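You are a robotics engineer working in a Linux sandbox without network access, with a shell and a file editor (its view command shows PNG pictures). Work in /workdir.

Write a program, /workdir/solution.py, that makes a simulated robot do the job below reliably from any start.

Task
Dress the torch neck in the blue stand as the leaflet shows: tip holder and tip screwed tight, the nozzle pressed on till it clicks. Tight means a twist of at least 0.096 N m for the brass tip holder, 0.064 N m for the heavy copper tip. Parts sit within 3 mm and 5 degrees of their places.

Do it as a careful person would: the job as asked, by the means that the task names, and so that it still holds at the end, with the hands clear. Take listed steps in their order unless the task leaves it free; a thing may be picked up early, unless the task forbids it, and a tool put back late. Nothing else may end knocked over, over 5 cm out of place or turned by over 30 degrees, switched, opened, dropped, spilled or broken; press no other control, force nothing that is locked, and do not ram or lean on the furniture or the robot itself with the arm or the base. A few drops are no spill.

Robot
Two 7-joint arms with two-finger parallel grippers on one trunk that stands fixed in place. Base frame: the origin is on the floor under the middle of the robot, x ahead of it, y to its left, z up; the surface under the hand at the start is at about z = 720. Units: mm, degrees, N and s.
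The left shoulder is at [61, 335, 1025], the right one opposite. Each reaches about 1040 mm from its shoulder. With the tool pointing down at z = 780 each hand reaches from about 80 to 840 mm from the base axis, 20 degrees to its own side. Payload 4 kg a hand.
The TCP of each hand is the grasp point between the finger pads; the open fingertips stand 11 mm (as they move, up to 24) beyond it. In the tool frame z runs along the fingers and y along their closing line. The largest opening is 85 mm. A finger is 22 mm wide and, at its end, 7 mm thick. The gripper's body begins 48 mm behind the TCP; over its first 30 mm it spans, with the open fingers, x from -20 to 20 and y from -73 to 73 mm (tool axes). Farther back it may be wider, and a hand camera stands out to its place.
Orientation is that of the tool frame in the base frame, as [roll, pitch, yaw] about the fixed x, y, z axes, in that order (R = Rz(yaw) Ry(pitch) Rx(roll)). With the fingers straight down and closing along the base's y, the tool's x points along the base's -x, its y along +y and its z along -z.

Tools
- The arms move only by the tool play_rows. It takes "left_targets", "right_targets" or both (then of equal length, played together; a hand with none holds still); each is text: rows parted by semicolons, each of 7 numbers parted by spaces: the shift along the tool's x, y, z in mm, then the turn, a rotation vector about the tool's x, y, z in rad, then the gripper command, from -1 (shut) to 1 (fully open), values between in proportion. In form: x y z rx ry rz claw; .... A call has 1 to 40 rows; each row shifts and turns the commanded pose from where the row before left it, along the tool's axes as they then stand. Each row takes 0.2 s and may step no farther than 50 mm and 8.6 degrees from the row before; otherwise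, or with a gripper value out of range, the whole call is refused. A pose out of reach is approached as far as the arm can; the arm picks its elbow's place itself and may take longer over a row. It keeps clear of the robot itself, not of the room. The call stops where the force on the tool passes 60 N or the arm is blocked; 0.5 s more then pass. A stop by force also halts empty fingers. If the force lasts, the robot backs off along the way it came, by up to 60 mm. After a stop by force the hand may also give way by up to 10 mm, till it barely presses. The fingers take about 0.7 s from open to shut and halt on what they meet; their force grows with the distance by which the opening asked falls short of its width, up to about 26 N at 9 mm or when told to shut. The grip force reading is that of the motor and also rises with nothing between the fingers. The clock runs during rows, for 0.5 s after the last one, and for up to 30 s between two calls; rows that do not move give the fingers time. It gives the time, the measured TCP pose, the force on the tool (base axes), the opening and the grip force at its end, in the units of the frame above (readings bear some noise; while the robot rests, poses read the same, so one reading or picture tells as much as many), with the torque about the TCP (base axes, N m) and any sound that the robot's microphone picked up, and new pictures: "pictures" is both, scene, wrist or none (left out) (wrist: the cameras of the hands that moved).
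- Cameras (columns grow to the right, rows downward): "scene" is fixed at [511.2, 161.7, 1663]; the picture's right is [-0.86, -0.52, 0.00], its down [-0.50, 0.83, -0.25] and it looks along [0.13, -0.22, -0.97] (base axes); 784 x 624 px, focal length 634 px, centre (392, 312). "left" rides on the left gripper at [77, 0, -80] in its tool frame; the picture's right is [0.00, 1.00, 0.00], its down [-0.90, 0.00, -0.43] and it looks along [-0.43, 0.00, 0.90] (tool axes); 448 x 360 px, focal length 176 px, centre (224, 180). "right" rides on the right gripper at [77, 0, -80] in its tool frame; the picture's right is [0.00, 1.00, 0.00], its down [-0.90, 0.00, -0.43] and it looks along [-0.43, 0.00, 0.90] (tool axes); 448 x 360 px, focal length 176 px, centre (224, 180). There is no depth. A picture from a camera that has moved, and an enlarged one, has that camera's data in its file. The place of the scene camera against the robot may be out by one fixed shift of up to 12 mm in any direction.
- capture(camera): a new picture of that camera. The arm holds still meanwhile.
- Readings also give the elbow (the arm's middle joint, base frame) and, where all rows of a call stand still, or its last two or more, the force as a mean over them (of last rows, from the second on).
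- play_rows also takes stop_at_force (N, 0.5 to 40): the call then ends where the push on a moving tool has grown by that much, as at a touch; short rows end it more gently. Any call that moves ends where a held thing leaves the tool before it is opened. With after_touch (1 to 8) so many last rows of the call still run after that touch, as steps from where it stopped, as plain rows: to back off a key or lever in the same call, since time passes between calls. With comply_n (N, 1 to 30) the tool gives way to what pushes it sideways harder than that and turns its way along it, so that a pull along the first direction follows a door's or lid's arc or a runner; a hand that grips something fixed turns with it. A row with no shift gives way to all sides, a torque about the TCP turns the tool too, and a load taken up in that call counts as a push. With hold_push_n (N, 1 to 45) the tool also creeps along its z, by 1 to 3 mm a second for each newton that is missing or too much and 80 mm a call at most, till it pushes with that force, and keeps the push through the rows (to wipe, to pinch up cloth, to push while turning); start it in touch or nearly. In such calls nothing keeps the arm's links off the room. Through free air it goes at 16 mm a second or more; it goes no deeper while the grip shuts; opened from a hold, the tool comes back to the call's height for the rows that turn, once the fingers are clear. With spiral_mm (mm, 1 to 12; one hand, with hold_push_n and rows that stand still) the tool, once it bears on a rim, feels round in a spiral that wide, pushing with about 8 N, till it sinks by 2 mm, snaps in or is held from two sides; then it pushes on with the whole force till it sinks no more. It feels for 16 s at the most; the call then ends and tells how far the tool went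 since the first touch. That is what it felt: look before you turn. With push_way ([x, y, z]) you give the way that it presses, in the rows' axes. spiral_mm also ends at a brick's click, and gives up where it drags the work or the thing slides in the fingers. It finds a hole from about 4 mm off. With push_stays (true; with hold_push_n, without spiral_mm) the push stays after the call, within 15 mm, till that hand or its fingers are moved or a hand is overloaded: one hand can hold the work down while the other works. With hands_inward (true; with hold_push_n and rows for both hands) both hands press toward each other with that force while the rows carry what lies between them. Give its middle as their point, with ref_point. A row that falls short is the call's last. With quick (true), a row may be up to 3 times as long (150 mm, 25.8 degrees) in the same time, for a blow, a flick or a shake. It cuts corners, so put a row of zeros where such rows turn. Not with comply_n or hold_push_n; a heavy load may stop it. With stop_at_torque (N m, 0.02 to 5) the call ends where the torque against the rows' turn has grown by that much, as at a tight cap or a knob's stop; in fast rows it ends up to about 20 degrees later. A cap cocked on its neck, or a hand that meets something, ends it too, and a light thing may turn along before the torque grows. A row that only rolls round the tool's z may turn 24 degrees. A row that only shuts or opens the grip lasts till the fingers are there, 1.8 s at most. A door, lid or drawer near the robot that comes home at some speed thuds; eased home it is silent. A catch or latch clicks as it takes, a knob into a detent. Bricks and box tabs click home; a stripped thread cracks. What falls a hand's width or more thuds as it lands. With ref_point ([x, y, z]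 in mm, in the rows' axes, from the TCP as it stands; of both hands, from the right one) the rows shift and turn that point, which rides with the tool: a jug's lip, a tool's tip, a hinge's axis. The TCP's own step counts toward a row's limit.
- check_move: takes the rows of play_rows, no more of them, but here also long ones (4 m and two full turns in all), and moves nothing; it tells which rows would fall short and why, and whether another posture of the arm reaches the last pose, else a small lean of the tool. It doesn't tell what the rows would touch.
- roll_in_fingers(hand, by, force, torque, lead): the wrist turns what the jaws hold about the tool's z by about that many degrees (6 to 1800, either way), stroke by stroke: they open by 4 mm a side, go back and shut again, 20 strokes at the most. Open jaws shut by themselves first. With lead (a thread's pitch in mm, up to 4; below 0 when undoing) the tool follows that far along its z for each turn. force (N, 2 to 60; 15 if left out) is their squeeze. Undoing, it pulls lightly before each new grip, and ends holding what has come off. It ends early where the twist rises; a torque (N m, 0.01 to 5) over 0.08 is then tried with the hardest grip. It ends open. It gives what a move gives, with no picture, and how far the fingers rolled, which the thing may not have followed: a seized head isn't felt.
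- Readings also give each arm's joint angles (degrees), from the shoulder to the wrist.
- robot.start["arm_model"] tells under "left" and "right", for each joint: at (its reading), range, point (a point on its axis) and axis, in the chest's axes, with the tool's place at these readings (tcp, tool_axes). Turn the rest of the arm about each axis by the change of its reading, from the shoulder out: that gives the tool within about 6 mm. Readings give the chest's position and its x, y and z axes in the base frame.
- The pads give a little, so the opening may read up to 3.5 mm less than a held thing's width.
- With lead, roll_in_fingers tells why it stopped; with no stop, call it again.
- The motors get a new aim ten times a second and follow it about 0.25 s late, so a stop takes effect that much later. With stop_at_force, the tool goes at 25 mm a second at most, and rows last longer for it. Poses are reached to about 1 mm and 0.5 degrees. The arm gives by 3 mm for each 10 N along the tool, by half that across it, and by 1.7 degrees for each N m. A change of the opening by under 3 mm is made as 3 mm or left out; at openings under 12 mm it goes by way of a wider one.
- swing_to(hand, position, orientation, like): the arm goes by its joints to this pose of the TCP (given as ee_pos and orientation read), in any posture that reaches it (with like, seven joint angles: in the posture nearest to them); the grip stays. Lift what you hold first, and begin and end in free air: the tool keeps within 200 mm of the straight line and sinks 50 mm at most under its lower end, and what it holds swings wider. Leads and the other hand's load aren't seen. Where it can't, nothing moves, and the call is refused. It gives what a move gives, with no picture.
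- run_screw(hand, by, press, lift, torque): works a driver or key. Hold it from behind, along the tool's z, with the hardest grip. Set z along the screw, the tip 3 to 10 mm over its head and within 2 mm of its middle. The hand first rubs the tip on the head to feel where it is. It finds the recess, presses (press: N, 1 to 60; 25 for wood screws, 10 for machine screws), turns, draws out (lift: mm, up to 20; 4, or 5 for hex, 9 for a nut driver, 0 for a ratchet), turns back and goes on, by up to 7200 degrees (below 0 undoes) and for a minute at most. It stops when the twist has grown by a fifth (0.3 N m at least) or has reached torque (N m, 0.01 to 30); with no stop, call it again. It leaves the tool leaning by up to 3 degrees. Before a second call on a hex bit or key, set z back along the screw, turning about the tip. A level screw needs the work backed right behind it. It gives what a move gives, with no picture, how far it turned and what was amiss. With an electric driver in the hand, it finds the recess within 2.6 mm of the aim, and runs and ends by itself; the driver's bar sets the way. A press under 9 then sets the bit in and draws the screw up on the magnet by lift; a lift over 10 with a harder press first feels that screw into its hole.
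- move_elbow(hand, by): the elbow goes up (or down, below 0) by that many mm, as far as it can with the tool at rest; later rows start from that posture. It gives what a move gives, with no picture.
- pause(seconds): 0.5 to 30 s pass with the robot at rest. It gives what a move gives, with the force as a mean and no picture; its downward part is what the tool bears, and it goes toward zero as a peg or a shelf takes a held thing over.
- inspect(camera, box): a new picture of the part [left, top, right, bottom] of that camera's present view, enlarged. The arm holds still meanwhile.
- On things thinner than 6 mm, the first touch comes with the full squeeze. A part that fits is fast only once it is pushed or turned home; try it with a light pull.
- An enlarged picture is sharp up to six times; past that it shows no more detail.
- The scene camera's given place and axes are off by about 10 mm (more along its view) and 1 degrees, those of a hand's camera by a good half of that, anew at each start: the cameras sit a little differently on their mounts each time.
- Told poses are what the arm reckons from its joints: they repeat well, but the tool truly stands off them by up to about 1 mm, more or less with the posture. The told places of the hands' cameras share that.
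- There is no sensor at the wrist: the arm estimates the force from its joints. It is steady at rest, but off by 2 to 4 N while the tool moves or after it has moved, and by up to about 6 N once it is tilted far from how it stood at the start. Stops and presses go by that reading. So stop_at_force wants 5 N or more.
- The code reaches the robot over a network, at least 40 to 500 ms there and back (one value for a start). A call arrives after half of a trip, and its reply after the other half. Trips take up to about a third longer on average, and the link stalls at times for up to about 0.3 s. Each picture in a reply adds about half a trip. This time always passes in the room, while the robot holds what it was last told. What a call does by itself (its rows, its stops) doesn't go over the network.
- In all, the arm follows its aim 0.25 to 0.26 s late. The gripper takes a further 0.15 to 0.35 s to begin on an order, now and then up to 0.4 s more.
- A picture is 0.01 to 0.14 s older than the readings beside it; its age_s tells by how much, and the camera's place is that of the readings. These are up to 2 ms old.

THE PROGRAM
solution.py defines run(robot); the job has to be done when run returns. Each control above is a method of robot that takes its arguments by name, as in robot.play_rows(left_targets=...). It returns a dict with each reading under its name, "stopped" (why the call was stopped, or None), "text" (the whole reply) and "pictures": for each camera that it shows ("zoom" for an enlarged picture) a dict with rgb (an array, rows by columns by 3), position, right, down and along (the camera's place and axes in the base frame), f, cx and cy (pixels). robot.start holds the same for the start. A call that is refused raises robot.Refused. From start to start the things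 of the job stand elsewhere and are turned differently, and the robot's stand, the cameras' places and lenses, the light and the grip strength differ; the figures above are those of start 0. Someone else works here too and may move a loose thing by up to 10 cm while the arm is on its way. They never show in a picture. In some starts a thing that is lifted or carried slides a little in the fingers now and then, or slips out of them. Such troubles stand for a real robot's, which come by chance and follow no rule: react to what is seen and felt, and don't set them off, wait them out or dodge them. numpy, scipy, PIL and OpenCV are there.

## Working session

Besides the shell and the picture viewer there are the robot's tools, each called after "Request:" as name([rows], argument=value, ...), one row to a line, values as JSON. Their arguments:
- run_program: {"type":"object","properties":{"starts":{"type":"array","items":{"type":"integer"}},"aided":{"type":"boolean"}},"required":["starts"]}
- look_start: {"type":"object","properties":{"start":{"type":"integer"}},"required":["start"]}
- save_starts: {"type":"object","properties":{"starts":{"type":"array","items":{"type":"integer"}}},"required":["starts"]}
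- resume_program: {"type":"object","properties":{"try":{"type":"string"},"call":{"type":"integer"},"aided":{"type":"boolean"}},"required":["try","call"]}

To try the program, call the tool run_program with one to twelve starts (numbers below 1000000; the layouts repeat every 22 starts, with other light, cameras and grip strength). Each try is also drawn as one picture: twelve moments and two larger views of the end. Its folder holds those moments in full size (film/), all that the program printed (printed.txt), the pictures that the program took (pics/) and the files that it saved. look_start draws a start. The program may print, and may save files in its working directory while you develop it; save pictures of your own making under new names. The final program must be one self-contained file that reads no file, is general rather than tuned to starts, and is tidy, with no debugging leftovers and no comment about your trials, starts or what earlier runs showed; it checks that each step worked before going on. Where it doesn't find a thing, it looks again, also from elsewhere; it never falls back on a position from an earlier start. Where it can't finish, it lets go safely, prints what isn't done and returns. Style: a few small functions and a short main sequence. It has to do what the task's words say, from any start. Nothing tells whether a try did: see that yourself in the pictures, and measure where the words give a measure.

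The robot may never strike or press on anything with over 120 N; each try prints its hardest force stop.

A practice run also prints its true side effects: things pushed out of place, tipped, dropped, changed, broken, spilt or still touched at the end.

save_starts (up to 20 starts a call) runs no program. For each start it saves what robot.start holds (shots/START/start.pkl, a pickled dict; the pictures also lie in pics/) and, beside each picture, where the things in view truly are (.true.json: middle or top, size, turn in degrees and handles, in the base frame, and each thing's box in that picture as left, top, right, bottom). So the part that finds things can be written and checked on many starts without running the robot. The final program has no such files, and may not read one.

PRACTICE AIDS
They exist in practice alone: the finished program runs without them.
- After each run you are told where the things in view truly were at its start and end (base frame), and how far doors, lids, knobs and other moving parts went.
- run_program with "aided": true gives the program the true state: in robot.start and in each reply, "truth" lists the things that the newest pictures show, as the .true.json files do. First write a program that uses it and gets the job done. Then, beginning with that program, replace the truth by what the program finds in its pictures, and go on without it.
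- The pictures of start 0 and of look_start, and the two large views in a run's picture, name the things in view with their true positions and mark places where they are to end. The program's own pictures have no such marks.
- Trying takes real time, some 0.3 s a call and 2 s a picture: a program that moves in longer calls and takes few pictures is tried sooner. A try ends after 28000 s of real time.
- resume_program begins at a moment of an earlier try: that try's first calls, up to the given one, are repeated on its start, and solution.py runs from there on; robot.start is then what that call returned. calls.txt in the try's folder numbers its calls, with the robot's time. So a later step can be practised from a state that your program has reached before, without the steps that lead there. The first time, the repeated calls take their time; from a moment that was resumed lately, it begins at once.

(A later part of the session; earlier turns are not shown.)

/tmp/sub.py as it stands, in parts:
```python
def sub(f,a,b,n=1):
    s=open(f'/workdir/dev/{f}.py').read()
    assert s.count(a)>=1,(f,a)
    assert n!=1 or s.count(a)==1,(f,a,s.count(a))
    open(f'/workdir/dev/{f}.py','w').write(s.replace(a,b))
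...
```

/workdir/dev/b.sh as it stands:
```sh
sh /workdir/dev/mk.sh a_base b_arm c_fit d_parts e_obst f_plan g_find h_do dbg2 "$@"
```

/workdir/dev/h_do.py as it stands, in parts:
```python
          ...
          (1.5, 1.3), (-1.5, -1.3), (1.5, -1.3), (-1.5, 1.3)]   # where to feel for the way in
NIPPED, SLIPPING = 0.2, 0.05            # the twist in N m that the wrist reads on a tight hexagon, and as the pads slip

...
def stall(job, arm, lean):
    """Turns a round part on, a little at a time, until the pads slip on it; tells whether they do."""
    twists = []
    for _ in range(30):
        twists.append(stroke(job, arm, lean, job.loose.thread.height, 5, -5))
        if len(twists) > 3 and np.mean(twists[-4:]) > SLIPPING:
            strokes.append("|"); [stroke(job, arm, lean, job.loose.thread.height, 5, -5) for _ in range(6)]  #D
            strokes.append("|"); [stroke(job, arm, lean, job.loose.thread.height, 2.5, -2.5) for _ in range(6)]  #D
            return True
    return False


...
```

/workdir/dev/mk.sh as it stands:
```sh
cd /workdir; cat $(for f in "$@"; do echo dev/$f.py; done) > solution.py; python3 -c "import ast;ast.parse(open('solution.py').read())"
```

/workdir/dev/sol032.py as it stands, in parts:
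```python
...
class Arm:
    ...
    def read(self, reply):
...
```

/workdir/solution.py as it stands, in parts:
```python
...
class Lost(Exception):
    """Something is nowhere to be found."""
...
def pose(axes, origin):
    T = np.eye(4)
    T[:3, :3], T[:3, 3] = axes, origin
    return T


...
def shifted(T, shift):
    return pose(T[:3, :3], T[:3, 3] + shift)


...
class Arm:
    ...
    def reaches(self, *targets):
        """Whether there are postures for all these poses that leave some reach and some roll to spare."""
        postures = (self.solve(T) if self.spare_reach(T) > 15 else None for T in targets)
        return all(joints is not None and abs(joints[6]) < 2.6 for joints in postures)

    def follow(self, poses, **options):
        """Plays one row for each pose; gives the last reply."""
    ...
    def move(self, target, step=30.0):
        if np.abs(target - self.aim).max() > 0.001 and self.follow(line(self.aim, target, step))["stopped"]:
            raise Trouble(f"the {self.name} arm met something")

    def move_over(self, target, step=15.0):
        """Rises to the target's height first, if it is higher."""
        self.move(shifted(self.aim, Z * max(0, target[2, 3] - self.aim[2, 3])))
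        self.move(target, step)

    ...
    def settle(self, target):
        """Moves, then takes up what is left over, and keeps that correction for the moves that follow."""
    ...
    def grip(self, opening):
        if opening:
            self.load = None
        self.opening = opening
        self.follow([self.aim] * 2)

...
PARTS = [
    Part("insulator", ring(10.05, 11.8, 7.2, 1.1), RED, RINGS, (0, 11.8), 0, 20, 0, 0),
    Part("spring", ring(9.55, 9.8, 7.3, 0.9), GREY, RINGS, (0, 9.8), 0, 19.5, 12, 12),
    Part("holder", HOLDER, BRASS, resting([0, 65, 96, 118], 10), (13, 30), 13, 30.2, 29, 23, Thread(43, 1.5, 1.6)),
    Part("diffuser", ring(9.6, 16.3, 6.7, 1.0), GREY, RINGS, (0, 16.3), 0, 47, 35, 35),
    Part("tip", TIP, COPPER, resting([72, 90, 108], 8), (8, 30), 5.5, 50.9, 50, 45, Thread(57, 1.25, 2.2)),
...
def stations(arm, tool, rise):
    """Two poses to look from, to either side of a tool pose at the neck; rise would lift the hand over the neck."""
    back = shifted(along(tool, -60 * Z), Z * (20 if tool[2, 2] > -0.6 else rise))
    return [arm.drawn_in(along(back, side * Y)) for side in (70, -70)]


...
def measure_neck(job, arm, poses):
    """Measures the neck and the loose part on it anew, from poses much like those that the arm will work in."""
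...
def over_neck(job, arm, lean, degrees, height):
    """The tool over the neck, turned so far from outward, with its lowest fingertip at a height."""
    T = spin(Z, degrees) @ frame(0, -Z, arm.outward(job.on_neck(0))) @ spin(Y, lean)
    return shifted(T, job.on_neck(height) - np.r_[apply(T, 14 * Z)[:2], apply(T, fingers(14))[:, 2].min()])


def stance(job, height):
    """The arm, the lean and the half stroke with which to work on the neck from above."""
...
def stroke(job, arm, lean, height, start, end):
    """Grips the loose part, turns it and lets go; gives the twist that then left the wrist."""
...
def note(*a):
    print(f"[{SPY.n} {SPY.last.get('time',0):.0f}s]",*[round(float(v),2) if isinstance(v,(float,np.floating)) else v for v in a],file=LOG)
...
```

Request:
run_program(starts=[32,33,34,35,36,37,38,39,40,41], aided=true)

```text
start 32: the program ran to its end; ended at 1963 s after 1116 calls; force stops 0; side effects: none; picture: runs/035_start32/film.png
truly, at the start (base frame, mm): blue torch neck stand middle [675.0, -135.0, 774.0], turned 174.0 degrees; red neck insulator middle [702.0, 88.0, 738.0], turned 161.0 degrees; steel nozzle spring middle [735.0, 60.0, 731.0], turned -140.0 degrees; white gas diffuser middle [787.0, -293.0, 728.0], turned 177.0 degrees; brass tip holder middle [563.0, 227.0, 728.0], turned 102.0 degrees; heavy copper tip middle [784.0, -233.0, 726.0], turned 20.0 degrees; conical nozzle middle [538.0, -397.0, 733.0], turned 55.0 degrees; small spares board middle [617.0, -282.0, 734.0], turned -90.0 degrees; small parts board middle [704.0, 135.0, 729.0], turned -112.0 degrees; folded blue t-shirt middle [677.0, 417.0, 749.0], turned -89.0 degrees; folded blue t-shirt middle [682.0, 422.0, 729.0], turned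 -91.0 degrees; blue work t-shirt middle [682.0, -542.0, 768.0], its own corners (two of the hem, then the upper outer ends) [[674.0, -448.0, 728.0], [701.0, -553.0, 726.0], [553.0, -462.0, 736.0], [742.0, -473.0, 725.0]], the middle of its top edge [650.0, -653.0, 729.0], 12% lying open; grey laundry tray middle [660.0, -550.0, 750.0], turned 180.0 degrees
truly, at the end (base frame, mm): blue torch neck stand middle [675.0, -135.0, 774.0], turned 174.0 degrees; red neck insulator middle [645.0, -132.0, 804.0], turned 147.0 degrees; steel nozzle spring middle [645.0, -132.0, 815.0], turned -58.0 degrees; white gas diffuser middle [645.0, -132.0, 841.0], turned -172.0 degrees; brass tip holder middle [645.0, -132.0, 835.0], turned 140.0 degrees; heavy copper tip middle [645.0, -132.0, 861.0], turned 151.0 degrees; conical nozzle middle [645.0, -132.0, 840.0], turned -154.0 degrees; folded blue t-shirt middle [677.0, 417.0, 749.0], turned -89.0 degrees; small spares board middle [617.0, -282.0, 734.0], turned -90.0 degrees; folded blue t-shirt middle [682.0, 422.0, 729.0], turned -91.0 degrees; blue work t-shirt middle [682.0, -542.0, 768.0], its own corners (two of the hem, then the upper outer ends) [[674.0, -449.0, 728.0], [701.0, -553.0, 726.0], [553.0, -462.0, 736.0], [742.0, -473.0, 725.0]], the middle of its top edge [650.0, -653.0, 729.0], 12% lying open; grey laundry tray middle [660.0, -551.0, 750.0], turned -180.0 degrees; small parts board middle [704.0, 135.0, 729.0], turned -112.0 degrees
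Trying again with the holder: the fingers missed the holder
Trying again with the nozzle: the fingers met something beside the nozzle

start 33: the program ran to its end; ended at 1947 s after 1126 calls; force stops 0; side effects: none; picture: runs/035_start33/film.png
truly, at the start (base frame, mm): blue torch neck stand middle [727.0, -127.0, 774.0], turned -29.0 degrees; red neck insulator middle [620.0, 195.0, 726.0], turned -102.0 degrees; steel nozzle spring middle [645.0, 156.0, 725.0], turned -6.0 degrees; white gas diffuser middle [767.0, -293.0, 740.0], turned 10.0 degrees; brass tip holder middle [771.0, 105.0, 728.0], turned -161.0 degrees; heavy copper tip middle [535.0, -230.0, 726.0], turned 170.0 degrees; conical nozzle middle [716.0, -415.0, 733.0], turned -93.0 degrees; small spares board middle [691.0, -324.0, 734.0], turned -73.0 degrees; small parts board middle [649.0, 54.0, 729.0], turned -95.0 degrees
truly, at the end (base frame, mm): blue torch neck stand middle [727.0, -127.0, 774.0], turned -29.0 degrees; red neck insulator middle [753.0, -142.0, 804.0], turned -31.0 degrees; steel nozzle spring middle [753.0, -142.0, 815.0], turned -102.0 degrees; white gas diffuser middle [754.0, -142.0, 841.0], turned -3.0 degrees; brass tip holder middle [754.0, -142.0, 835.0], turned 145.0 degrees; heavy copper tip middle [754.0, -142.0, 861.0], turned -171.0 degrees; conical nozzle middle [754.0, -142.0, 840.0], turned 120.0 degrees; folded blue t-shirt middle [677.0, 417.0, 749.0], turned -89.0 degrees; folded blue t-shirt middle [682.0, 422.0, 729.0], turned -91.0 degrees; blue work t-shirt middle [682.0, -542.0, 768.0], its own corners (two of the hem, then the upper outer ends) [[674.0, -448.0, 728.0], [701.0, -553.0, 726.0], [553.0, -462.0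, 736.0], [742.0, -473.0, 725.0]], the middle of its top edge [650.0, -653.0, 729.0], 12% lying open; small spares board middle [691.0, -324.0, 734.0], turned -73.0 degrees; grey laundry tray middle [660.0, -550.0, 750.0], turned 180.0 degrees

start 34: the program ran to its end; ended at 1731 s after 1065 calls; force stops 0; side effects: none; picture: runs/035_start34/film.png
truly, at the start (base frame, mm): blue torch neck stand middle [715.0, -62.0, 774.0], turned 126.0 degrees; red neck insulator middle [760.0, 270.0, 726.0], turned 42.0 degrees; steel nozzle spring middle [747.0, 157.0, 737.0], turned -103.0 degrees; white gas diffuser middle [666.0, -342.0, 728.0], turned 36.0 degrees; brass tip holder middle [565.0, 110.0, 728.0], turned -4.0 degrees; heavy copper tip middle [589.0, -251.0, 726.0], turned -107.0 degrees; conical nozzle middle [649.0, -121.0, 733.0], turned 72.0 degrees; small spares board middle [705.0, -265.0, 734.0], turned -90.0 degrees; small parts board middle [723.0, 137.0, 729.0], turned -98.0 degrees; folded blue t-shirt middle [727.0, 467.0, 749.0], turned -89.0 degrees; blue work t-shirt middle [732.0, -492.0, 768.0], its own corners (two of the hem, then the upper outer ends) [[724.0, -398.0, 728.0], [751.0, -503.0, 726.0], [603.0, -412.0, 736.0], [792.0, -423.0, 725.0]], the middle of its top edge [700.0, -603.0, 729.0], 12% lying open; folded blue t-shirt middle [732.0, 472.0, 729.0], turned -91.0 degrees; grey laundry tray middle [710.0, -500.0, 750.0], turned 180.0 degrees
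truly, at the end (base frame, mm): blue torch neck stand middle [715.0, -62.0, 774.0], turned 126.0 degrees; red neck insulator middle [697.0, -38.0, 804.0], turned 8.0 degrees; steel nozzle spring middle [697.0, -38.0, 815.0], turned -172.0 degrees; white gas diffuser middle [697.0, -38.0, 841.0], turned 162.0 degrees; brass tip holder middle [697.0, -38.0, 835.0], turned 149.0 degrees; heavy copper tip middle [697.0, -38.0, 861.0], turned 180.0 degrees; conical nozzle middle [698.0, -38.0, 840.0], turned -167.0 degrees; blue work t-shirt middle [732.0, -492.0, 768.0], its own corners (two of the hem, then the upper outer ends) [[724.0, -398.0, 728.0], [751.0, -503.0, 726.0], [603.0, -412.0, 736.0], [792.0, -423.0, 725.0]], the middle of its top edge [700.0, -603.0, 729.0], 12% lying open; folded blue t-shirt middle [727.0, 467.0, 749.0], turned -89.0 degrees; grey laundry tray middle [710.0, -500.0, 750.0], turned 180.0 degrees; folded blue t-shirt middle [732.0, 472.0, 729.0], turned -91.0 degrees; small spares board middle [705.0, -265.0, 734.0], turned -90.0 degrees

start 35: the program ran to its end; ended at 1527 s after 1033 calls; force stops 0; side effects: none; picture: runs/035_start35/film.png
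truly, at the start (base frame, mm): blue torch neck stand middle [708.0, -13.0, 774.0], turned -168.0 degrees; red neck insulator middle [681.0, 299.0, 738.0], turned 10.0 degrees; steel nozzle spring middle [610.0, 158.0, 725.0], turned 82.0 degrees; white gas diffuser middle [733.0, -131.0, 740.0], turned 4.0 degrees; brass tip holder middle [775.0, 301.0, 728.0], turned 127.0 degrees; heavy copper tip middle [520.0, -136.0, 726.0], turned 116.0 degrees; conical nozzle middle [718.0, -288.0, 734.0], turned 146.0 degrees; small parts board middle [662.0, 251.0, 729.0], turned -94.0 degrees; small spares board middle [706.0, -183.0, 734.0], turned -67.0 degrees; blue work t-shirt middle [683.0, -442.0, 768.0], its own corners (two of the hem, then the upper outer ends) [[674.0, -348.0, 728.0], [702.0, -452.0, 726.0], [554.0, -361.0, 736.0], [742.0, -373.0, 725.0]], the middle of its top edge [650.0, -552.0, 729.0], 12% lying open; grey laundry tray middle [660.0, -450.0, 750.0], turned 180.0 degrees
truly, at the end (base frame, mm): blue torch neck stand middle [707.0, -13.0, 774.0], turned -168.0 degrees; red neck insulator middle [678.0, -19.0, 804.0], turned 126.0 degrees; steel nozzle spring middle [678.0, -19.0, 815.0], turned -156.0 degrees; white gas diffuser middle [678.0, -19.0, 841.0], turned 148.0 degrees; brass tip holder middle [678.0, -19.0, 835.0], turned 149.0 degrees; heavy copper tip middle [678.0, -19.0, 861.0], turned -152.0 degrees; conical nozzle middle [679.0, -19.0, 840.0], turned -9.0 degrees; blue work t-shirt middle [683.0, -442.0, 768.0], its own corners (two of the hem, then the upper outer ends) [[674.0, -348.0, 728.0], [702.0, -452.0, 726.0], [554.0, -361.0, 736.0], [742.0, -373.0, 725.0]], the middle of its top edge [650.0, -552.0, 729.0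], 12% lying open; grey laundry tray middle [660.0, -450.0, 750.0], turned 180.0 degrees; folded blue t-shirt middle [676.0, 518.0, 749.0], turned -89.0 degrees; folded blue t-shirt middle [682.0, 522.0, 729.0], turned -91.0 degrees; small parts board middle [662.0, 251.0, 729.0], turned -94.0 degrees; small spares board middle [706.0, -183.0, 734.0], turned -67.0 degrees

start 36: the program ran to its end; ended at 1581 s after 1081 calls; force stops 0; side effects: none; picture: runs/035_start36/film.png
truly, at the start (base frame, mm): blue torch neck stand middle [701.0, 37.0, 774.0], turned -16.0 degrees; red neck insulator middle [774.0, 204.0, 726.0], turned -153.0 degrees; steel nozzle spring middle [591.0, 236.0, 737.0], turned -129.0 degrees; white gas diffuser middle [671.0, -144.0, 728.0], turned 144.0 degrees; brass tip holder middle [598.0, 143.0, 728.0], turned -55.0 degrees; heavy copper tip middle [627.0, -121.0, 726.0], turned 78.0 degrees; conical nozzle middle [509.0, -228.0, 734.0], turned -131.0 degrees; small spares board middle [697.0, -252.0, 734.0], turned -95.0 degrees; small parts board middle [615.0, 220.0, 729.0], turned -76.0 degrees; blue work t-shirt middle [682.0, -442.0, 768.0], its own corners (two of the hem, then the upper outer ends) [[674.0, -348.0, 728.0], [701.0, -453.0, 726.0], [553.0, -362.0, 736.0], [742.0, -373.0, 725.0]], the middle of its top edge [650.0, -553.0, 729.0], 12% lying open
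truly, at the end (base frame, mm): blue torch neck stand middle [701.0, 36.0, 774.0], turned -16.0 degrees; red neck insulator middle [730.0, 28.0, 804.0], turned 119.0 degrees; steel nozzle spring middle [730.0, 28.0, 815.0], turned 89.0 degrees; white gas diffuser middle [730.0, 28.0, 841.0], turned -104.0 degrees; brass tip holder middle [730.0, 28.0, 835.0], turned 41.0 degrees; heavy copper tip middle [730.0, 28.0, 861.0], turned -153.0 degrees; conical nozzle middle [729.0, 28.0, 841.0], turned -106.0 degrees; blue work t-shirt middle [682.0, -442.0, 768.0], its own corners (two of the hem, then the upper outer ends) [[674.0, -348.0, 728.0], [701.0, -453.0, 726.0], [553.0, -362.0, 736.0], [742.0, -373.0, 725.0]], the middle of its top edge [650.0, -553.0, 729.0], 12% lying open; grey laundry tray middle [660.0, -450.0, 750.0], turned 180.0 degrees; folded blue t-shirt middle [677.0, 517.0, 749.0], turned -89.0 degrees; folded blue t-shirt middle [682.0, 522.0, 729.0], turned -91.0 degrees; small parts board middle [615.0, 220.0, 729.0], turned -76.0 degrees; small spares board middle [697.0, -252.0, 734.0], turned -95.0 degrees
Trying again with the insulator: the fingers missed the insulator

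start 37: the program ran to its end; ended at 1539 s after 979 calls; force stops 0; side effects: none; picture: runs/035_start37/film.png
truly, at the start (base frame, mm): blue torch neck stand middle [657.0, 18.0, 774.0], turned -80.0 degrees; red neck insulator middle [537.0, 330.0, 726.0], turned 43.0 degrees; steel nozzle spring middle [487.0, 188.0, 725.0], turned -5.0 degrees; white gas diffuser middle [728.0, -172.0, 740.0], turned 3.0 degrees; brass tip holder middle [782.0, 281.0, 728.0], turned 53.0 degrees; heavy copper tip middle [607.0, -206.0, 738.0], turned 147.0 degrees; conical nozzle middle [710.0, -236.0, 733.0], turned -52.0 degrees; small parts board middle [605.0, 214.0, 729.0], turned -80.0 degrees; small spares board middle [648.0, -153.0, 734.0], turned -82.0 degrees; folded blue t-shirt middle [677.0, 567.0, 749.0], turned -89.0 degrees
truly, at the end (base frame, mm): blue torch neck stand middle [657.0, 18.0, 774.0], turned -80.0 degrees; red neck insulator middle [662.0, -11.0, 804.0], turned 31.0 degrees; steel nozzle spring middle [662.0, -11.0, 815.0], turned -97.0 degrees; white gas diffuser middle [662.0, -11.0, 841.0], turned 115.0 degrees; brass tip holder middle [662.0, -11.0, 835.0], turned 147.0 degrees; heavy copper tip middle [662.0, -11.0, 861.0], turned -140.0 degrees; conical nozzle middle [662.0, -11.0, 840.0], turned -107.0 degrees; blue work t-shirt middle [682.0, -393.0, 768.0], its own corners (two of the hem, then the upper outer ends) [[675.0, -299.0, 728.0], [701.0, -403.0, 726.0], [554.0, -312.0, 736.0], [742.0, -324.0, 725.0]], the middle of its top edge [650.0, -503.0, 729.0], 12% lying open; grey laundry tray middle [660.0, -401.0, 750.0], turned 180.0 degrees; small parts board middle [605.0, 214.0, 729.0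], turned -80.0 degrees; folded blue t-shirt middle [677.0, 567.0, 749.0], turned -89.0 degrees; folded blue t-shirt middle [682.0, 572.0, 729.0], turned -91.0 degrees; small spares board middle [648.0, -153.0, 734.0], turned -82.0 degrees

start 38: the program ran to its end; ended at 1374 s after 837 calls; force stops 0; side effects: neck tip on the floor; picture: runs/035_start38/film.png
truly, at the start (base frame, mm): blue torch neck stand middle [637.0, -73.0, 774.0], turned -155.0 degrees; red neck insulator middle [590.0, 201.0, 726.0], turned -139.0 degrees; steel nozzle spring middle [668.0, 255.0, 725.0], turned 4.0 degrees; white gas diffuser middle [624.0, -324.0, 740.0], turned -26.0 degrees; brass tip holder middle [814.0, 125.0, 740.0], turned -59.0 degrees; heavy copper tip middle [561.0, -271.0, 738.0], turned -23.0 degrees; conical nozzle middle [780.0, -245.0, 733.0], turned 50.0 degrees; small spares board middle [651.0, -286.0, 734.0], turned -102.0 degrees; small parts board middle [721.0, 139.0, 729.0], turned -118.0 degrees; folded blue t-shirt middle [726.0, 468.0, 749.0], turned -89.0 degrees; folded blue t-shirt middle [732.0, 472.0, 729.0], turned -91.0 degrees; blue work t-shirt middle [733.0, -492.0, 768.0], its own corners (two of the hem, then the upper outer ends) [[724.0, -398.0, 728.0], [752.0, -502.0, 726.0], [604.0, -411.0, 736.0], [792.0, -423.0, 725.0]], the middle of its top edge [700.0, -602.0, 729.0], 12% lying open; grey laundry tray middle [710.0, -500.0, 750.0], turned 180.0 degrees
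truly, at the end (base frame, mm): blue torch neck stand middle [637.0, -72.0, 774.0], turned -155.0 degrees; red neck insulator middle [610.0, -85.0, 804.0], turned -172.0 degrees; steel nozzle spring middle [610.0, -85.0, 815.0], turned 22.0 degrees; white gas diffuser middle [610.0, -85.0, 841.0], turned 69.0 degrees; brass tip holder middle [610.0, -85.0, 835.0], turned 87.0 degrees; heavy copper tip middle [221.0, -392.0, 6.0], turned -33.0 degrees; conical nozzle middle [780.0, -245.0, 733.0], turned 50.0 degrees; small spares board middle [651.0, -286.0, 734.0], turned -102.0 degrees; blue work t-shirt middle [733.0, -492.0, 768.0], its own corners (two of the hem, then the upper outer ends) [[724.0, -398.0, 728.0], [752.0, -502.0, 726.0], [604.0, -411.0, 736.0], [792.0, -423.0, 725.0]], the middle of its top edge [700.0, -602.0, 729.0], 12% lying open; folded blue t-shirt middle [726.0, 468.0, 749.0], turned -89.0 degrees; grey laundry tray middle [710.0, -500.0, 750.0], turned 180.0 degrees; folded blue t-shirt middle [732.0, 472.0, 729.0], turned -91.0 degrees; small parts board middle [721.0, 139.0, 729.0], turned -118.0 degrees
Trying again with the tip: the part slipped out of the fingers
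Not done: tip, nozzle, as the tip was not found.

start 39: the program ran to its end; ended at 1695 s after 968 calls; force stops 0; side effects: none; picture: runs/035_start39/film.png
truly, at the start (base frame, mm): blue torch neck stand middle [703.0, -19.0, 774.0], turned -110.0 degrees; red neck insulator middle [545.0, 280.0, 726.0], turned 45.0 degrees; steel nozzle spring middle [748.0, 280.0, 730.0], turned -23.0 degrees; white gas diffuser middle [511.0, -262.0, 728.0], turned 126.0 degrees; brass tip holder middle [596.0, 218.0, 728.0], turned 138.0 degrees; heavy copper tip middle [604.0, -301.0, 726.0], turned -71.0 degrees; conical nozzle middle [757.0, -245.0, 734.0], turned 174.0 degrees; small spares board middle [645.0, -206.0, 734.0], turned -86.0 degrees; blue work t-shirt middle [682.0, -442.0, 768.0], its own corners (two of the hem, then the upper outer ends) [[674.0, -348.0, 728.0], [701.0, -453.0, 726.0], [553.0, -362.0, 736.0], [742.0, -373.0, 725.0]], the middle of its top edge [650.0, -553.0, 729.0], 12% lying open; grey laundry tray middle [660.0, -450.0, 750.0], turned 180.0 degrees; small parts board middle [727.0, 218.0, 729.0], turned -80.0 degrees
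truly, at the end (base frame, mm): blue torch neck stand middle [703.0, -19.0, 774.0], turned -110.0 degrees; red neck insulator middle [693.0, -47.0, 804.0], turned 157.0 degrees; steel nozzle spring middle [693.0, -47.0, 815.0], turned -166.0 degrees; white gas diffuser middle [693.0, -47.0, 841.0], turned -74.0 degrees; brass tip holder middle [693.0, -47.0, 835.0], turned -32.0 degrees; heavy copper tip middle [693.0, -47.0, 861.0], turned -156.0 degrees; conical nozzle middle [693.0, -47.0, 840.0], turned -92.0 degrees; blue work t-shirt middle [682.0, -442.0, 768.0], its own corners (two of the hem, then the upper outer ends) [[674.0, -348.0, 728.0], [701.0, -453.0, 726.0], [553.0, -362.0, 736.0], [742.0, -373.0, 725.0]], the middle of its top edge [650.0, -553.0, 729.0], 12% lying open; grey laundry tray middle [660.0, -450.0, 750.0], turned 180.0 degrees; folded blue t-shirt middle [677.0, 517.0, 749.0], turned -89.0 degrees; folded blue t-shirt middle [682.0, 522.0, 729.0], turned -91.0 degrees; small spares board middle [644.0, -205.0, 734.0], turned -86.0 degrees; small parts board middle [727.0, 218.0, 729.0], turned -80.0 degrees

start 40: the program ran to its end; ended at 2061 s after 1287 calls; force stops 0; side effects: none; picture: runs/035_start40/film.png
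truly, at the start (base frame, mm): blue torch neck stand middle [637.0, -91.0, 774.0], turned 11.0 degrees; red neck insulator middle [688.0, 93.0, 726.0], turned 37.0 degrees; steel nozzle spring middle [615.0, 103.0, 725.0], turned 6.0 degrees; white gas diffuser middle [600.0, -354.0, 728.0], turned -78.0 degrees; brass tip holder middle [572.0, 114.0, 728.0], turned 87.0 degrees; heavy copper tip middle [772.0, -214.0, 726.0], turned 32.0 degrees; conical nozzle middle [510.0, -241.0, 734.0], turned 122.0 degrees; small parts board middle [611.0, 192.0, 729.0], turned -87.0 degrees; blue work t-shirt middle [682.0, -492.0, 768.0], its own corners (two of the hem, then the upper outer ends) [[674.0, -398.0, 728.0], [701.0, -503.0, 726.0], [553.0, -412.0, 736.0], [742.0, -423.0, 725.0]], the middle of its top edge [650.0, -603.0, 729.0], 12% lying open; small spares board middle [654.0, -248.0, 734.0], turned -103.0 degrees; grey laundry tray middle [660.0, -500.0, 750.0], turned 180.0 degrees; folded blue t-shirt middle [677.0, 467.0, 749.0], turned -89.0 degrees; folded blue t-shirt middle [682.0, 472.0, 729.0], turned -91.0 degrees
truly, at the end (base frame, mm): blue torch neck stand middle [637.0, -91.0, 774.0], turned 11.0 degrees; red neck insulator middle [667.0, -85.0, 804.0], turned 41.0 degrees; steel nozzle spring middle [667.0, -85.0, 815.0], turned -173.0 degrees; brass tip holder middle [666.0, -85.0, 835.0], turned 139.0 degrees; heavy copper tip middle [666.0, -85.0, 861.0], turned 161.0 degrees; conical nozzle middle [667.0, -85.0, 841.0], turned -42.0 degrees; blue work t-shirt middle [682.0, -492.0, 768.0], its own corners (two of the hem, then the upper outer ends) [[674.0, -398.0, 728.0], [701.0, -503.0, 726.0], [553.0, -412.0, 736.0], [742.0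, -423.0, 725.0]], the middle of its top edge [650.0, -603.0, 729.0], 12% lying open; folded blue t-shirt middle [677.0, 467.0, 749.0], turned -89.0 degrees; grey laundry tray middle [660.0, -500.0, 750.0], turned 180.0 degrees; folded blue t-shirt middle [682.0, 472.0, 729.0], turned -91.0 degrees; small spares board middle [654.0, -248.0, 734.0], turned -103.0 degrees; small parts board middle [611.0, 192.0, 729.0], turned -87.0 degrees
Trying again with the spring: the part slipped out of the fingers
Trying again with the tip: the part slipped out of the fingers
Trying again with the tip: the part slipped out of the fingers
Trying again with the tip: the fingers missed the tip

start 41: the program ran to its end; ended at 1718 s after 1028 calls; force stops 0; side effects: none; picture: runs/035_start41/film.png
truly, at the start (base frame, mm): blue torch neck stand middle [666.0, -32.0, 774.0], turned 139.0 degrees; red neck insulator middle [538.0, 208.0, 726.0], turned -18.0 degrees; steel nozzle spring middle [681.0, 94.0, 725.0], turned 50.0 degrees; white gas diffuser middle [552.0, -298.0, 729.0], turned -80.0 degrees; brass tip holder middle [692.0, 272.0, 728.0], turned 53.0 degrees; heavy copper tip middle [514.0, -309.0, 726.0], turned -52.0 degrees; conical nozzle middle [585.0, -181.0, 738.0], turned 35.0 degrees; small parts board middle [655.0, 185.0, 729.0], turned -90.0 degrees; small spares board middle [655.0, -252.0, 734.0], turned -75.0 degrees; folded blue t-shirt middle [676.0, 468.0, 749.0], turned -89.0 degrees; folded blue t-shirt middle [682.0, 472.0, 729.0], turned -91.0 degrees; blue work t-shirt middle [683.0, -492.0, 768.0], its own corners (two of the hem, then the upper outer ends) [[674.0, -398.0, 728.0], [702.0, -502.0, 726.0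], [554.0, -411.0, 736.0], [742.0, -423.0, 725.0]], the middle of its top edge [650.0, -602.0, 729.0], 12% lying open; grey laundry tray middle [660.0, -500.0, 750.0], turned 180.0 degrees
truly, at the end (base frame, mm): blue torch neck stand middle [666.0, -32.0, 774.0], turned 139.0 degrees; red neck insulator middle [643.0, -12.0, 804.0], turned 111.0 degrees; steel nozzle spring middle [643.0, -12.0, 815.0], turned 65.0 degrees; brass tip holder middle [644.0, -12.0, 835.0], turned 149.0 degrees; heavy copper tip middle [644.0, -12.0, 861.0], turned -151.0 degrees; conical nozzle middle [643.0, -12.0, 840.0], turned 120.0 degrees; blue work t-shirt middle [683.0, -492.0, 768.0], its own corners (two of the hem, then the upper outer ends) [[674.0, -398.0, 728.0], [702.0, -502.0, 726.0], [554.0, -411.0, 736.0], [742.0, -423.0, 725.0]], the middle of its top edge [650.0, -602.0, 729.0], 12% lying open; folded blue t-shirt middle [676.0, 468.0, 749.0], turned -89.0 degrees; grey laundry tray middle [660.0, -500.0, 750.0], turned 180.0 degrees; folded blue t-shirt middle [682.0, 472.0, 729.0], turned -91.0 degrees; small spares board middle [655.0, -252.0, 734.0], turned -75.0 degrees; small parts board middle [655.0, 185.0, 729.0], turned -90.0 degrees
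```

```bash
cd /workdir; python3 - <<'EOF'
import glob,re,numpy as np
for f in sorted(glob.glob('runs/035*/log.txt')):
    L=open(f).read().split('\n')
    for i,l in enumerate(L):
        m=re.search(r'run tip (\w+) (\d+) (\d+) (.*)',l)
        if m:
            it=m[4].split();a0=it[0];it=it[1:]
            ang=[x.split('@')[1][:-2] for x in it]
            g=re.search(r'nipped (\w+) (.*)',L[i+1])
            parts=[[float(x.split('/')[0]) for x in p.split()] for p in g[2].split('|')]
            print(f[5:-8],m[1][0],m[2],m[3],'ff',it[-1].split('/')[2][:2],a0,' '.join(ang[-7:]),'->',g[2].split('@')[-1],g[1]);print('      ',' | '.join(' '.join('%.2f'%v for v in p)+' (%.3f)'%np.mean(p) for p in parts))
EOF
```

```text
035_start32 r 0 90 ff 24 @150.0 149 -31 148 -32 151 151 151 -> 151.0 True
       0.07 0.15 0.12 0.07 (0.102) | 0.08 0.11 0.08 0.05 0.05 0.04 (0.068) | 0.03 0.12 0.11 0.05 -0.06 0.09 (0.057)
035_start33 r 18 60 ff 39 @-171.0 -170 -171 -171 -171 -171 -171 -171 -> -171.0 True
       0.08 -0.03 0.12 0.24 (0.102) | 0.17 0.10 0.15 0.08 -0.08 0.17 (0.098) | 0.05 0.01 0.16 0.18 0.15 0.21 (0.127)
035_start34 r 10 60 ff 28 @-166.0 180 180 180 180 180 180 180 -> 180.0 True
       0.04 0.05 0.07 0.03 -0.01 0.05 -0.01 0.10 0.07 (0.043) | 0.06 0.13 0.03 0.05 0.08 0.00 (0.058) | -0.05 0.10 0.06 0.11 0.01 0.09 (0.053)
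035_start35 r 10 60 ff 29 @-152.0 88 -31 -146 -150 -152 -152 -152 -> -152.0 True
       0.03 0.05 0.02 0.02 0.01 0.05 0.07 0.03 0.01 0.02 0.01 0.00 -0.03 0.07 0.01 0.13 0.05 (0.032) | 0.00 0.03 0.01 0.01 0.07 0.01 (0.022) | 0.03 0.03 0.03 0.00 0.03 0.03 (0.025)
035_start36 l 18 60 ff 37 @-153.0 87 -33 -146 -153 -153 -153 -153 -> -153.0 True
       0.12 0.10 0.10 0.21 (0.133) | 0.09 0.02 0.09 0.16 0.11 0.10 (0.095) | 0.10 0.02 0.06 0.13 0.10 0.09 (0.083)
035_start37 r 0 90 ff 38 @-140.0 40 -141 39 -140 -140 -140 -140 -> -140.0 True
       0.13 0.14 0.18 0.18 (0.158) | 0.08 0.18 0.17 0.34 0.15 0.18 (0.183) | 0.15 0.15 0.09 0.07 0.16 0.09 (0.118)
035_start39 r 10 60 ff 42 @-155.0 -34 -154 -156 -156 -156 -156 -156 -> -156.0 True
       0.01 0.04 0.04 0.04 0.07 0.06 (0.043) | 0.04 0.07 0.04 0.03 0.04 0.10 (0.053) | 0.07 0.10 0.08 0.06 0.09 0.11 (0.085)
035_start40 r 0 90 ff 28 @161.0 -17 164 -15 171 161 161 161 -> 161.0 True
       0.13 0.04 0.05 0.05 (0.068) | 0.06 0.01 0.02 0.09 0.04 0.07 (0.048) | 0.05 0.06 0.09 0.06 0.03 -0.01 (0.047)
035_start41 r 0 90 ff 42 @-151.0 30 -150 30 -143 -151 -151 -151 -> -151.0 True
       -0.07 0.04 0.06 0.11 0.08 (0.044) | 0.04 0.03 0.10 0.03 0.05 0.05 (0.050) | 0.13 0.23 0.10 0.14 0.09 0.09 (0.130)
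```

```bash
cd /workdir; grep -n -B7 -A3 "slipped" runs/035_start38/log.txt runs/035_start40/log.txt | sed 's/runs.035_//; s/.log.txt//' | cut -c1-250
```

```text
start38-69-[613 1115s] candidates tip [(0.76, 559.0, -271.0), (0.28, 544.0, -284.0), (0.23, 723.0, 495.0), (0.2, 563.0, -291.0), (0.17, 577.0, -262.0)]
start38-70-[638 1147s] identify tip [ 559.1  -271.07  730.  ] [ 561.42 -269.96  737.43] [0.45 0.89 0.01] {'tip': 0.8}
start38-71-[638 1147s] grasp [('right', 2.2, True, 29, 60)]
start38-72-[647 1170s] hover tip 0.95 [-0.11  0.29  0.08]
start38-73-[652 1181s] down tip [-0.06 -0.23  0.05] [-0.9  1.8 -0.5] 17.9
start38-74-[655 1184s] gripped tip 0.72 11.5 11.7 [ 4.16 -0.06 22.18]
start38-75-[657 1188s] STOPPED play_rows stopped in row 5 (right hand): the held thing left the tool; the commanded pose is now the measured one
start38:76:[657 1188s] trouble the part slipped out of the fingers ([539.0, -163.0, 727.0], 97) fit_part:1390 fetch:1366 set_on:1219 measure_neck:1168 swing:313 move:255 follow:247 read:168
start38-77-[658 1190s] HEARD heard: thud, thud {}
start38-78-[685 1220s] identify tip [ 561.42 -269.96  737.43] [ 546.86 -291.37  729.96] [-0.21 -0.98  0.01] {'tip': 0.28}
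start38-79-[715 1244s] candidates tip [(0.21, 723.0, 495.0), (0.16, 737.0, 479.0), (0.13, 720.0, 516.0), (0.12, 717.0, 474.0)]
--
start40-18-[208 338s] identify spring [614.03 103.57 730.  ] [613.73 102.96 724.36] [-0. -0.  1.] {'spring': 0.82, 'diffuser': 0.59}
start40-19-[208 338s] grasp [('left', 1.54, True, 12, 12)]
start40-20-[217 366s] hover spring 0.71 [ 0.54 -0.43 -0.27]
start40-21-[222 376s] down spring [-0.1  -0.28 -0.17] [-0.6  3.7  3.7] 25.2
start40-22-[225 379s] gripped spring 0.71 19.6 19.1 [-6.02 -0.   20.75]
start40-23-[229 389s] HEARD heard: thud {}
start40-24-[229 389s] STOPPED swing_to stopped (left hand): the held thing left the tool; the commanded pose is now the measured one
start40:25:[229 389s] trouble the part slipped out of the fingers ([618.0, -73.0, 740.0], 0) fit_part:1390 fetch:1366 set_on:1219 measure_neck:1168 swing:321 hop:286 read:168
start40-26-[255 415s] identify spring [613.73 102.96 724.36] [593.74 116.69 741.46] [-0.87 -0.04  0.48] {'spring': 0.14, 'diffuser': 0.19}
start40-27-[284 435s] candidates spring [(0.87, 616.0, -83.0), (0.85, 601.0, -356.0), (0.82, 619.0, -67.0), (0.74, 538.0, -222.0), (0.74, 609.0, -122.0)]
start40-28-[309 472s] identify spring [616.42 -83.31 730.  ] [618.94 -72.25 739.14] [-0.01 -0.01  1.  ] {'spring': 0.7, 'diffuser': 0.55}
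--
start40-71-[629 1072s] identify tip [ 771.64 -213.54  730.  ] [ 772.99 -213.4   724.93] [ 0.53 -0.85  0.01] {'tip': 0.76}
start40-72-[629 1072s] grasp [('right', 3.09, True, 6, 90), ('left', 5.85, False, 46, 135)]
start40-73-[637 1095s] hover tip 0.91 [-0.24 -0.06 -0.72]
start40-74-[645 1108s] down tip [-0.55  0.14  0.3 ] [ 1.9 -1.7  3.7] 17.9
start40-75-[648 1111s] gripped tip 0.87 11.6 11.7 [-11.2   -1.16  20.92]
start40-76-[651 1116s] HEARD heard: thud {}
start40-77-[651 1116s] STOPPED swing_to stopped (right hand): the held thing left the tool; the commanded pose is now the measured one
start40:78:[651 1116s] trouble the part slipped out of the fingers ([700.0, -159.0, 726.0], 91) fit_part:1390 fetch:1366 set_on:1219 measure_neck:1168 swing:320 hop:286 read:168
start40-79-[676 1143s] identify tip [ 772.99 -213.4   724.93] [ 759.21 -224.8   715.19] [-0.08 -0.86  0.5 ] {'tip': 0.22}
start40-80-[706 1164s] candidates tip [(0.81, 701.0, -170.0), (0.36, 698.0, -158.0), (0.27, 683.0, -179.0), (0.25, 721.0, -160.0), (0.24, 669.0, 494.0)]
start40-81-[731 1197s] identify tip [ 701.19 -169.55  730.  ] [ 701.04 -168.95  725.44] [1.   0.1  0.01] {'tip': 0.69}
start40-82-[731 1197s] grasp [('right', 0.8, True, 6, 84)]
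start40-83-[740 1220s] hover tip 0.94 [-0.37 -0.18 -0.97]
start40-84-[745 1230s] down tip [ 0.23  0.04 -0.07] [0.2 0.4 1.4] 17.9
start40-85-[748 1233s] gripped tip 0.92 12.0 11.7 [-4.13 -0.01 20.91]
start40-86-[749 1235s] STOPPED play_rows stopped in row 5 (right hand): the held thing left the tool; the commanded pose is now the measured one
start40:87:[749 1235s] trouble the part slipped out of the fingers ([699.0, -170.0, 726.0], 90) fit_part:1390 fetch:1364 pick_up:1079 move:255 follow:247 read:168
start40-88-[778 1266s] identify tip [ 701.04 -168.95  725.44] [ 699.54 -169.54  725.08] [0.98 0.18 0.01] {'tip': 0.71}
start40-89-[778 1266s] grasp [('right', 0.57, True, 0, 90)]
start40-90-[786 1286s] hover tip 0.84 [-0.04 -0.24  0.4 ]
```

```bash
cd /workdir; cp solution.py dev/sol035.py; grep -n "DONE" runs/035_start35/log.txt; ls runs/035_start35/state*; cat > dev/x2.py <<'EOF'


def fit_part(job, part):
    part = PARTS[4]; thread = part.thread
    arm, lean, half = stance(job, thread.height)
    note('stance', arm.name, lean, half)
    measure_neck(job, arm, stations(arm, over_neck(job, arm, lean, 0, thread.height), 40))
    arm.grip(23)
    job.loose = part
    for lean, h in ((lean, 57), (lean, 61), (lean, 65), (lean+8, 57), (0, 57), (5, 57)):
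        if not arm.reaches(over_neck(job, arm, lean, 0, h)): note('no reach', lean); continue
        arm.move_over(over_neck(job, arm, lean, 0, 102))
        arm.settle(over_neck(job, arm, lean, 0, h + 5))
        arm.grip(0); f0 = arm.force[2]; z0 = arm.pose[2, 3]; out = []
        for k in range(9):
            arm.follow([shifted(arm.aim, -Z * 1.0), shifted(arm.aim, -Z * 2.0)])
            out.append(f"{z0 - arm.pose[2, 3]:.1f}/{arm.force[2] - f0:.1f}")
            if z0 - arm.pose[2, 3] > 5 or arm.force[2] - f0 > 38: break
        f1 = arm.force[2]
        arm.aim = arm.pose
        arm.follow([arm.aim]); arm.grip(23)
        note('push', lean, h, ' '.join(out), 'after', arm.force[2] - f0)
        arm.settle(over_neck(job, arm, lean, 0, h)); arm.turned = 0
        tw = [stroke(job, arm, lean, h, 5, -5) for _ in range(6)]
        note('twist', np.round(tw, 2), np.mean(tw), strokes[-1]); strokes.clear()
    arm.move(shifted(arm.aim, 50 * Z), 10)
    raise Lost('experiment over')
EOF
sh dev/b.sh x2
```

```text
15:[187 277s] DONE insulator ([678.0, -19.0, 804.0], 0)
28:[257 386s] DONE spring ([678.0, -20.0, 815.0], 0)
45:[422 688s] DONE holder ([678.0, -19.0, 835.0], 0)
58:[492 804s] DONE diffuser ([678.0, -19.0, 841.0], 0)
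75:[917 1322s] DONE tip ([678.0, -19.0, 861.0], 0)
92:[1029 1515s] DONE nozzle ([679.0, -19.0, 840.0], 1)
runs/035_start35/state0187.pkl
runs/035_start35/state0257.pkl
runs/035_start35/state0422.pkl
runs/035_start35/state0492.pkl
runs/035_start35/state0917.pkl
runs/035_start35/state1029.pkl
```

Request:
resume_program(try="035_start35", call=917, aided=true)

```text
start 35: the program ran to its end; ended at 1612 s after 289 calls; force stops 0; side effects: none; picture: runs/036_start35/film.png
truly, at the start (base frame, mm): blue torch neck stand middle [708.0, -13.0, 774.0], turned -168.0 degrees; red neck insulator middle [681.0, 299.0, 738.0], turned 10.0 degrees; steel nozzle spring middle [610.0, 158.0, 725.0], turned 82.0 degrees; white gas diffuser middle [733.0, -131.0, 740.0], turned 4.0 degrees; brass tip holder middle [775.0, 301.0, 728.0], turned 127.0 degrees; heavy copper tip middle [520.0, -136.0, 726.0], turned 116.0 degrees; conical nozzle middle [718.0, -288.0, 734.0], turned 146.0 degrees; small parts board middle [662.0, 251.0, 729.0], turned -94.0 degrees; small spares board middle [706.0, -183.0, 734.0], turned -67.0 degrees; blue work t-shirt middle [683.0, -442.0, 768.0], its own corners (two of the hem, then the upper outer ends) [[674.0, -348.0, 728.0], [702.0, -452.0, 726.0], [554.0, -361.0, 736.0], [742.0, -373.0, 725.0]], the middle of its top edge [650.0, -552.0, 729.0], 12% lying open; grey laundry tray middle [660.0, -450.0, 750.0], turned 180.0 degrees
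truly, at the end (base frame, mm): blue torch neck stand middle [708.0, -13.0, 774.0], turned -168.0 degrees; red neck insulator middle [679.0, -19.0, 804.0], turned 126.0 degrees; steel nozzle spring middle [678.0, -20.0, 815.0], turned -155.0 degrees; white gas diffuser middle [679.0, -20.0, 841.0], turned -149.0 degrees; brass tip holder middle [678.0, -19.0, 835.0], turned 149.0 degrees; heavy copper tip middle [678.0, -19.0, 861.0], turned -152.0 degrees; conical nozzle middle [718.0, -288.0, 734.0], turned 146.0 degrees; blue work t-shirt middle [683.0, -442.0, 768.0], its own corners (two of the hem, then the upper outer ends) [[674.0, -348.0, 728.0], [702.0, -452.0, 726.0], [554.0, -361.0, 736.0], [742.0, -373.0, 725.0]], the middle of its top edge [650.0, -552.0, 729.0], 12% lying open; grey laundry tray middle [660.0, -450.0, 750.0], turned 180.0 degrees; folded blue t-shirt middle [676.0, 518.0, 749.0], turned -89.0 degrees; folded blue t-shirt middle [682.0, 522.0, 729.0], turned -91.0 degrees; small parts board middle [662.0, 251.0, 729.0], turned -94.0 degrees; small spares board middle [706.0, -183.0, 734.0], turned -67.0 degrees
restored /workdir/runs/035_start35/state0917.pkl 1322.2 1322.2
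Not done: nozzle, as experiment over.
```

```bash
cd /workdir; cut -c1-300 runs/036_start35/log.txt
```

```text
[918 1324s] stance right 10 60
[924 1329s] neck right [678.41 -19.22 798.58] 0.71
[940 1346s] push 10 57 0.0/2.8 0.0/5.3 0.0/7.7 0.0/10.1 0.1/11.9 1.0/13.4 2.3/14.3 3.8/14.8 5.0/15.5 after 0.4
[971 1375s] twist [0.02 0.02 0.   0.   0.   0.04] 0.01 0.04/19.1/28@-152.0
[986 1391s] push 10 61 0.0/2.4 0.0/4.8 0.0/6.6 0.1/8.8 0.1/11.2 0.5/13.8 2.0/14.3 2.0/16.5 2.0/19.0 after -1.0
[1017 1421s] twist [ 0.02  0.   -0.02 -0.01 -0.01 -0.02] -0.01 -0.02/19.1/29@-152.0
[1032 1436s] push 10 65 -0.1/2.7 -0.1/5.2 -0.1/7.6 -0.1/9.9 -0.0/12.4 0.4/14.2 2.0/15.4 2.5/17.2 2.5/19.6 after 0.9
[1063 1467s] twist [ 0.07  0.04 -0.05  0.17 -0.12  0.02] 0.02 0.02/12.0/29@-152.0
[1078 1484s] push 18 57 0.0/2.9 0.0/5.3 0.0/7.6 0.1/10.0 0.1/12.3 0.1/14.7 1.5/16.3 3.3/17.4 4.8/16.7 after 1.0
[1109 1513s] twist [ 0.    0.   -0.01  0.02 -0.02  0.02] 0.0 0.02/19.1/29@-152.0
[1124 1529s] push 0 57 0.0/1.9 0.1/4.6 0.1/7.0 0.2/9.1 0.3/11.5 0.3/13.9 1.1/15.6 3.5/15.4 4.7/16.0 after -0.3
[1155 1559s] twist [0.01 0.01 0.01 0.   0.   0.  ] 0.01 0.00/19.1/28@-152.0
[1170 1575s] push 5 57 0.0/2.3 0.1/4.9 0.1/7.3 0.1/9.7 0.1/12.1 0.1/14.6 0.1/17.1 0.1/19.6 0.1/22.0 after -3.7
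[1201 1604s] twist [-0.01  0.    0.    0.    0.02  0.1 ] 0.02 0.10/19.1/29@-152.0
[1202 1606s] experiment over run:1408 fit_part:1501
```

```bash
cd /workdir; python3 - <<'EOF'
exec(open('/tmp/sub.py').read())
sub('h_do','NIPPED, SLIPPING = 0.2, 0.05 ','NIPPED, SLIPPING = 0.2, 0.04 ')
s=open('dev/h_do.py').read().split('\n')
open('dev/h_do.py','w').write('\n'.join(l for l in s if 'strokes.append("|")' not in l))
EOF
cat > dev/final.sh <<'EOF'
cd /workdir; cat dev/a_base.py dev/b_arm.py dev/c_fit.py dev/d_parts.py dev/e_obst.py dev/f_plan.py dev/g_find.py dev/h_do.py | grep -v '#D$' > solution.py
python3 -c "import ast;ast.parse(open('solution.py').read())"
EOF
sh dev/final.sh; wc -l solution.py; cat dev/lint.py; python3 dev/lint.py; python3 -m pyflakes solution.py 2>&1 | head; awk 'length>120' solution.py; grep -n "#" solution.py | grep -v -- "# -----" | cut -c1-150; sed -n 1,30p solution.py
```

```text
1381 solution.py
import symtable,builtins,sys,ast
src=open(sys.argv[1] if len(sys.argv)>1 else '/workdir/solution.py').read()
top=symtable.symtable(src,'s','exec');glob={s.get_name() for s in top.get_symbols() if s.is_assigned() or s.is_imported() or s.is_namespace()}
used=set()
def walk(t):
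    for s in t.get_symbols():
        if s.is_referenced() and (s.is_global() or t is top):
            used.add(s.get_name())
            if s.get_name() not in glob and not hasattr(builtins,s.get_name()): print('undefined',s.get_name(),'in',t.get_name())
    for c in t.get_children(): walk(c)
walk(top);print('unused',sorted(glob-used-{'run'}))
unused ['angle']
python3.13: No module named pyflakes
20:COLLAR = 797.0                          # about how high the stand holds the neck's collar
21:CLEAR = 895.0                           # above this height a hand passes over everything on the table
22:ARM, HAND = 735.0, 309.5                # shoulder to wrist, stretched; wrist to TCP
23:FINGERTIP = 24.0                        # beyond the TCP, at the openings used here
145:        self.errors = np.zeros(13)      # by how much the camera is off on its mount (6), and each joint off its reading
146:        self.white = np.zeros(2)        # the chroma that the camera gives the grey table
147:        self.collar = COLLAR            # how high the camera shows the neck's collar
148:        self.load = None                # points of the held part, in the tool frame
149:        self.grasp = None               # how it was picked up
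150:        self.turned = 0.0               # how far the hand stands turned on a thread
376:BORDER = 100                            # pixels around a map of edges
377:ERRORS = np.r_[[7] * 3, [0.012] * 3, [0.002] * 7]       # how large an arm's errors are likely to be
587:    height: float                       # of the fingertips on the neck, to turn the part by its round body
589:    extra: float                        # turns to go on for after the part should be home
596:    colour: tuple                       # bounds of its chroma
597:    poses: list                         # the ways in which it can stand, lie or lean
598:    zone: tuple                         # the heights between which it can be gripped
599:    hem: float                          # the fingers stay above this height, to set it on
600:    entry: float                        # once it is this low on the neck, it has found its way
601:    perch: float                        # where it rests when let go of
602:    seat: float                         # where it sits in the end
604:    plain: float = 0.56                 # the share of its edges that pictures must show to leave no doubt of it
733:GAP = 3.0                               # between an open finger and the part
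847:LOOKOUTS = (640, 200, 15), (700, 60, 25), (640, 400, 15), (720, 250, 30)        # x, y to the arm's side, lean
848:# Ways to hold the hand over a point: its lean, tilt aside and roll, then where the point lies in the tool frame.
861:        self.neck = None                # the pose of the neck's collar
862:        self.fitted = STUD              # the shape of the neck with the parts that are fast
863:        self.loose = None               # the part that is on the neck, but not fast yet
864:        self.sits = None                # that part's pose
865:        self.height = 0.0               # and its height on the neck
866:        self.seen = {}                  # where each part was seen last, off the neck
1135:          (1.5, 1.3), (-1.5, -1.3), (1.5, -1.3), (-1.5, 1.3)]   # where to feel for the way in
1136:NIPPED, SLIPPING = 0.2, 0.04            # the twist in N m that the wrist reads on a tight hexagon, and as the pads slip
"""Dresses the torch neck: insulator, spring, tip holder, diffuser, tip and nozzle, in the leaflet's order.

The hand cameras find each part by fitting the edges of its shape to pictures from several sides. The part is picked
up, measured in the fingers and lowered onto the neck by feel. The tip holder and the tip are screwed tight with the
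fingers, and the nozzle is pressed on until it clicks. After a mishap the robot lets go, looks again and starts that
part anew. Lengths are in mm; poses are 4 x 4 matrices in the base frame.
"""
from collections import namedtuple
from contextlib import suppress
from functools import cache
from typing import NamedTuple

import cv2
import numpy as np
from scipy.spatial import cKDTree
from scipy.spatial.transform import Rotation

X, Y, Z = np.eye(3)
TABLE = 720.0
COLLAR = 797.0                          # about how high the stand holds the neck's collar
CLEAR = 895.0                           # above this height a hand passes over everything on the table
ARM, HAND = 735.0, 309.5                # shoulder to wrist, stretched; wrist to TCP
FINGERTIP = 24.0                        # beyond the TCP, at the openings used here
CAMERA = np.array([[0, -0.9025, -0.4307, 77], [1, 0, 0, 0], [0, -0.4307, 0.9025, -80], [0, 0, 0, 1]])


class Trouble(Exception):
    """A step did not work out."""
```

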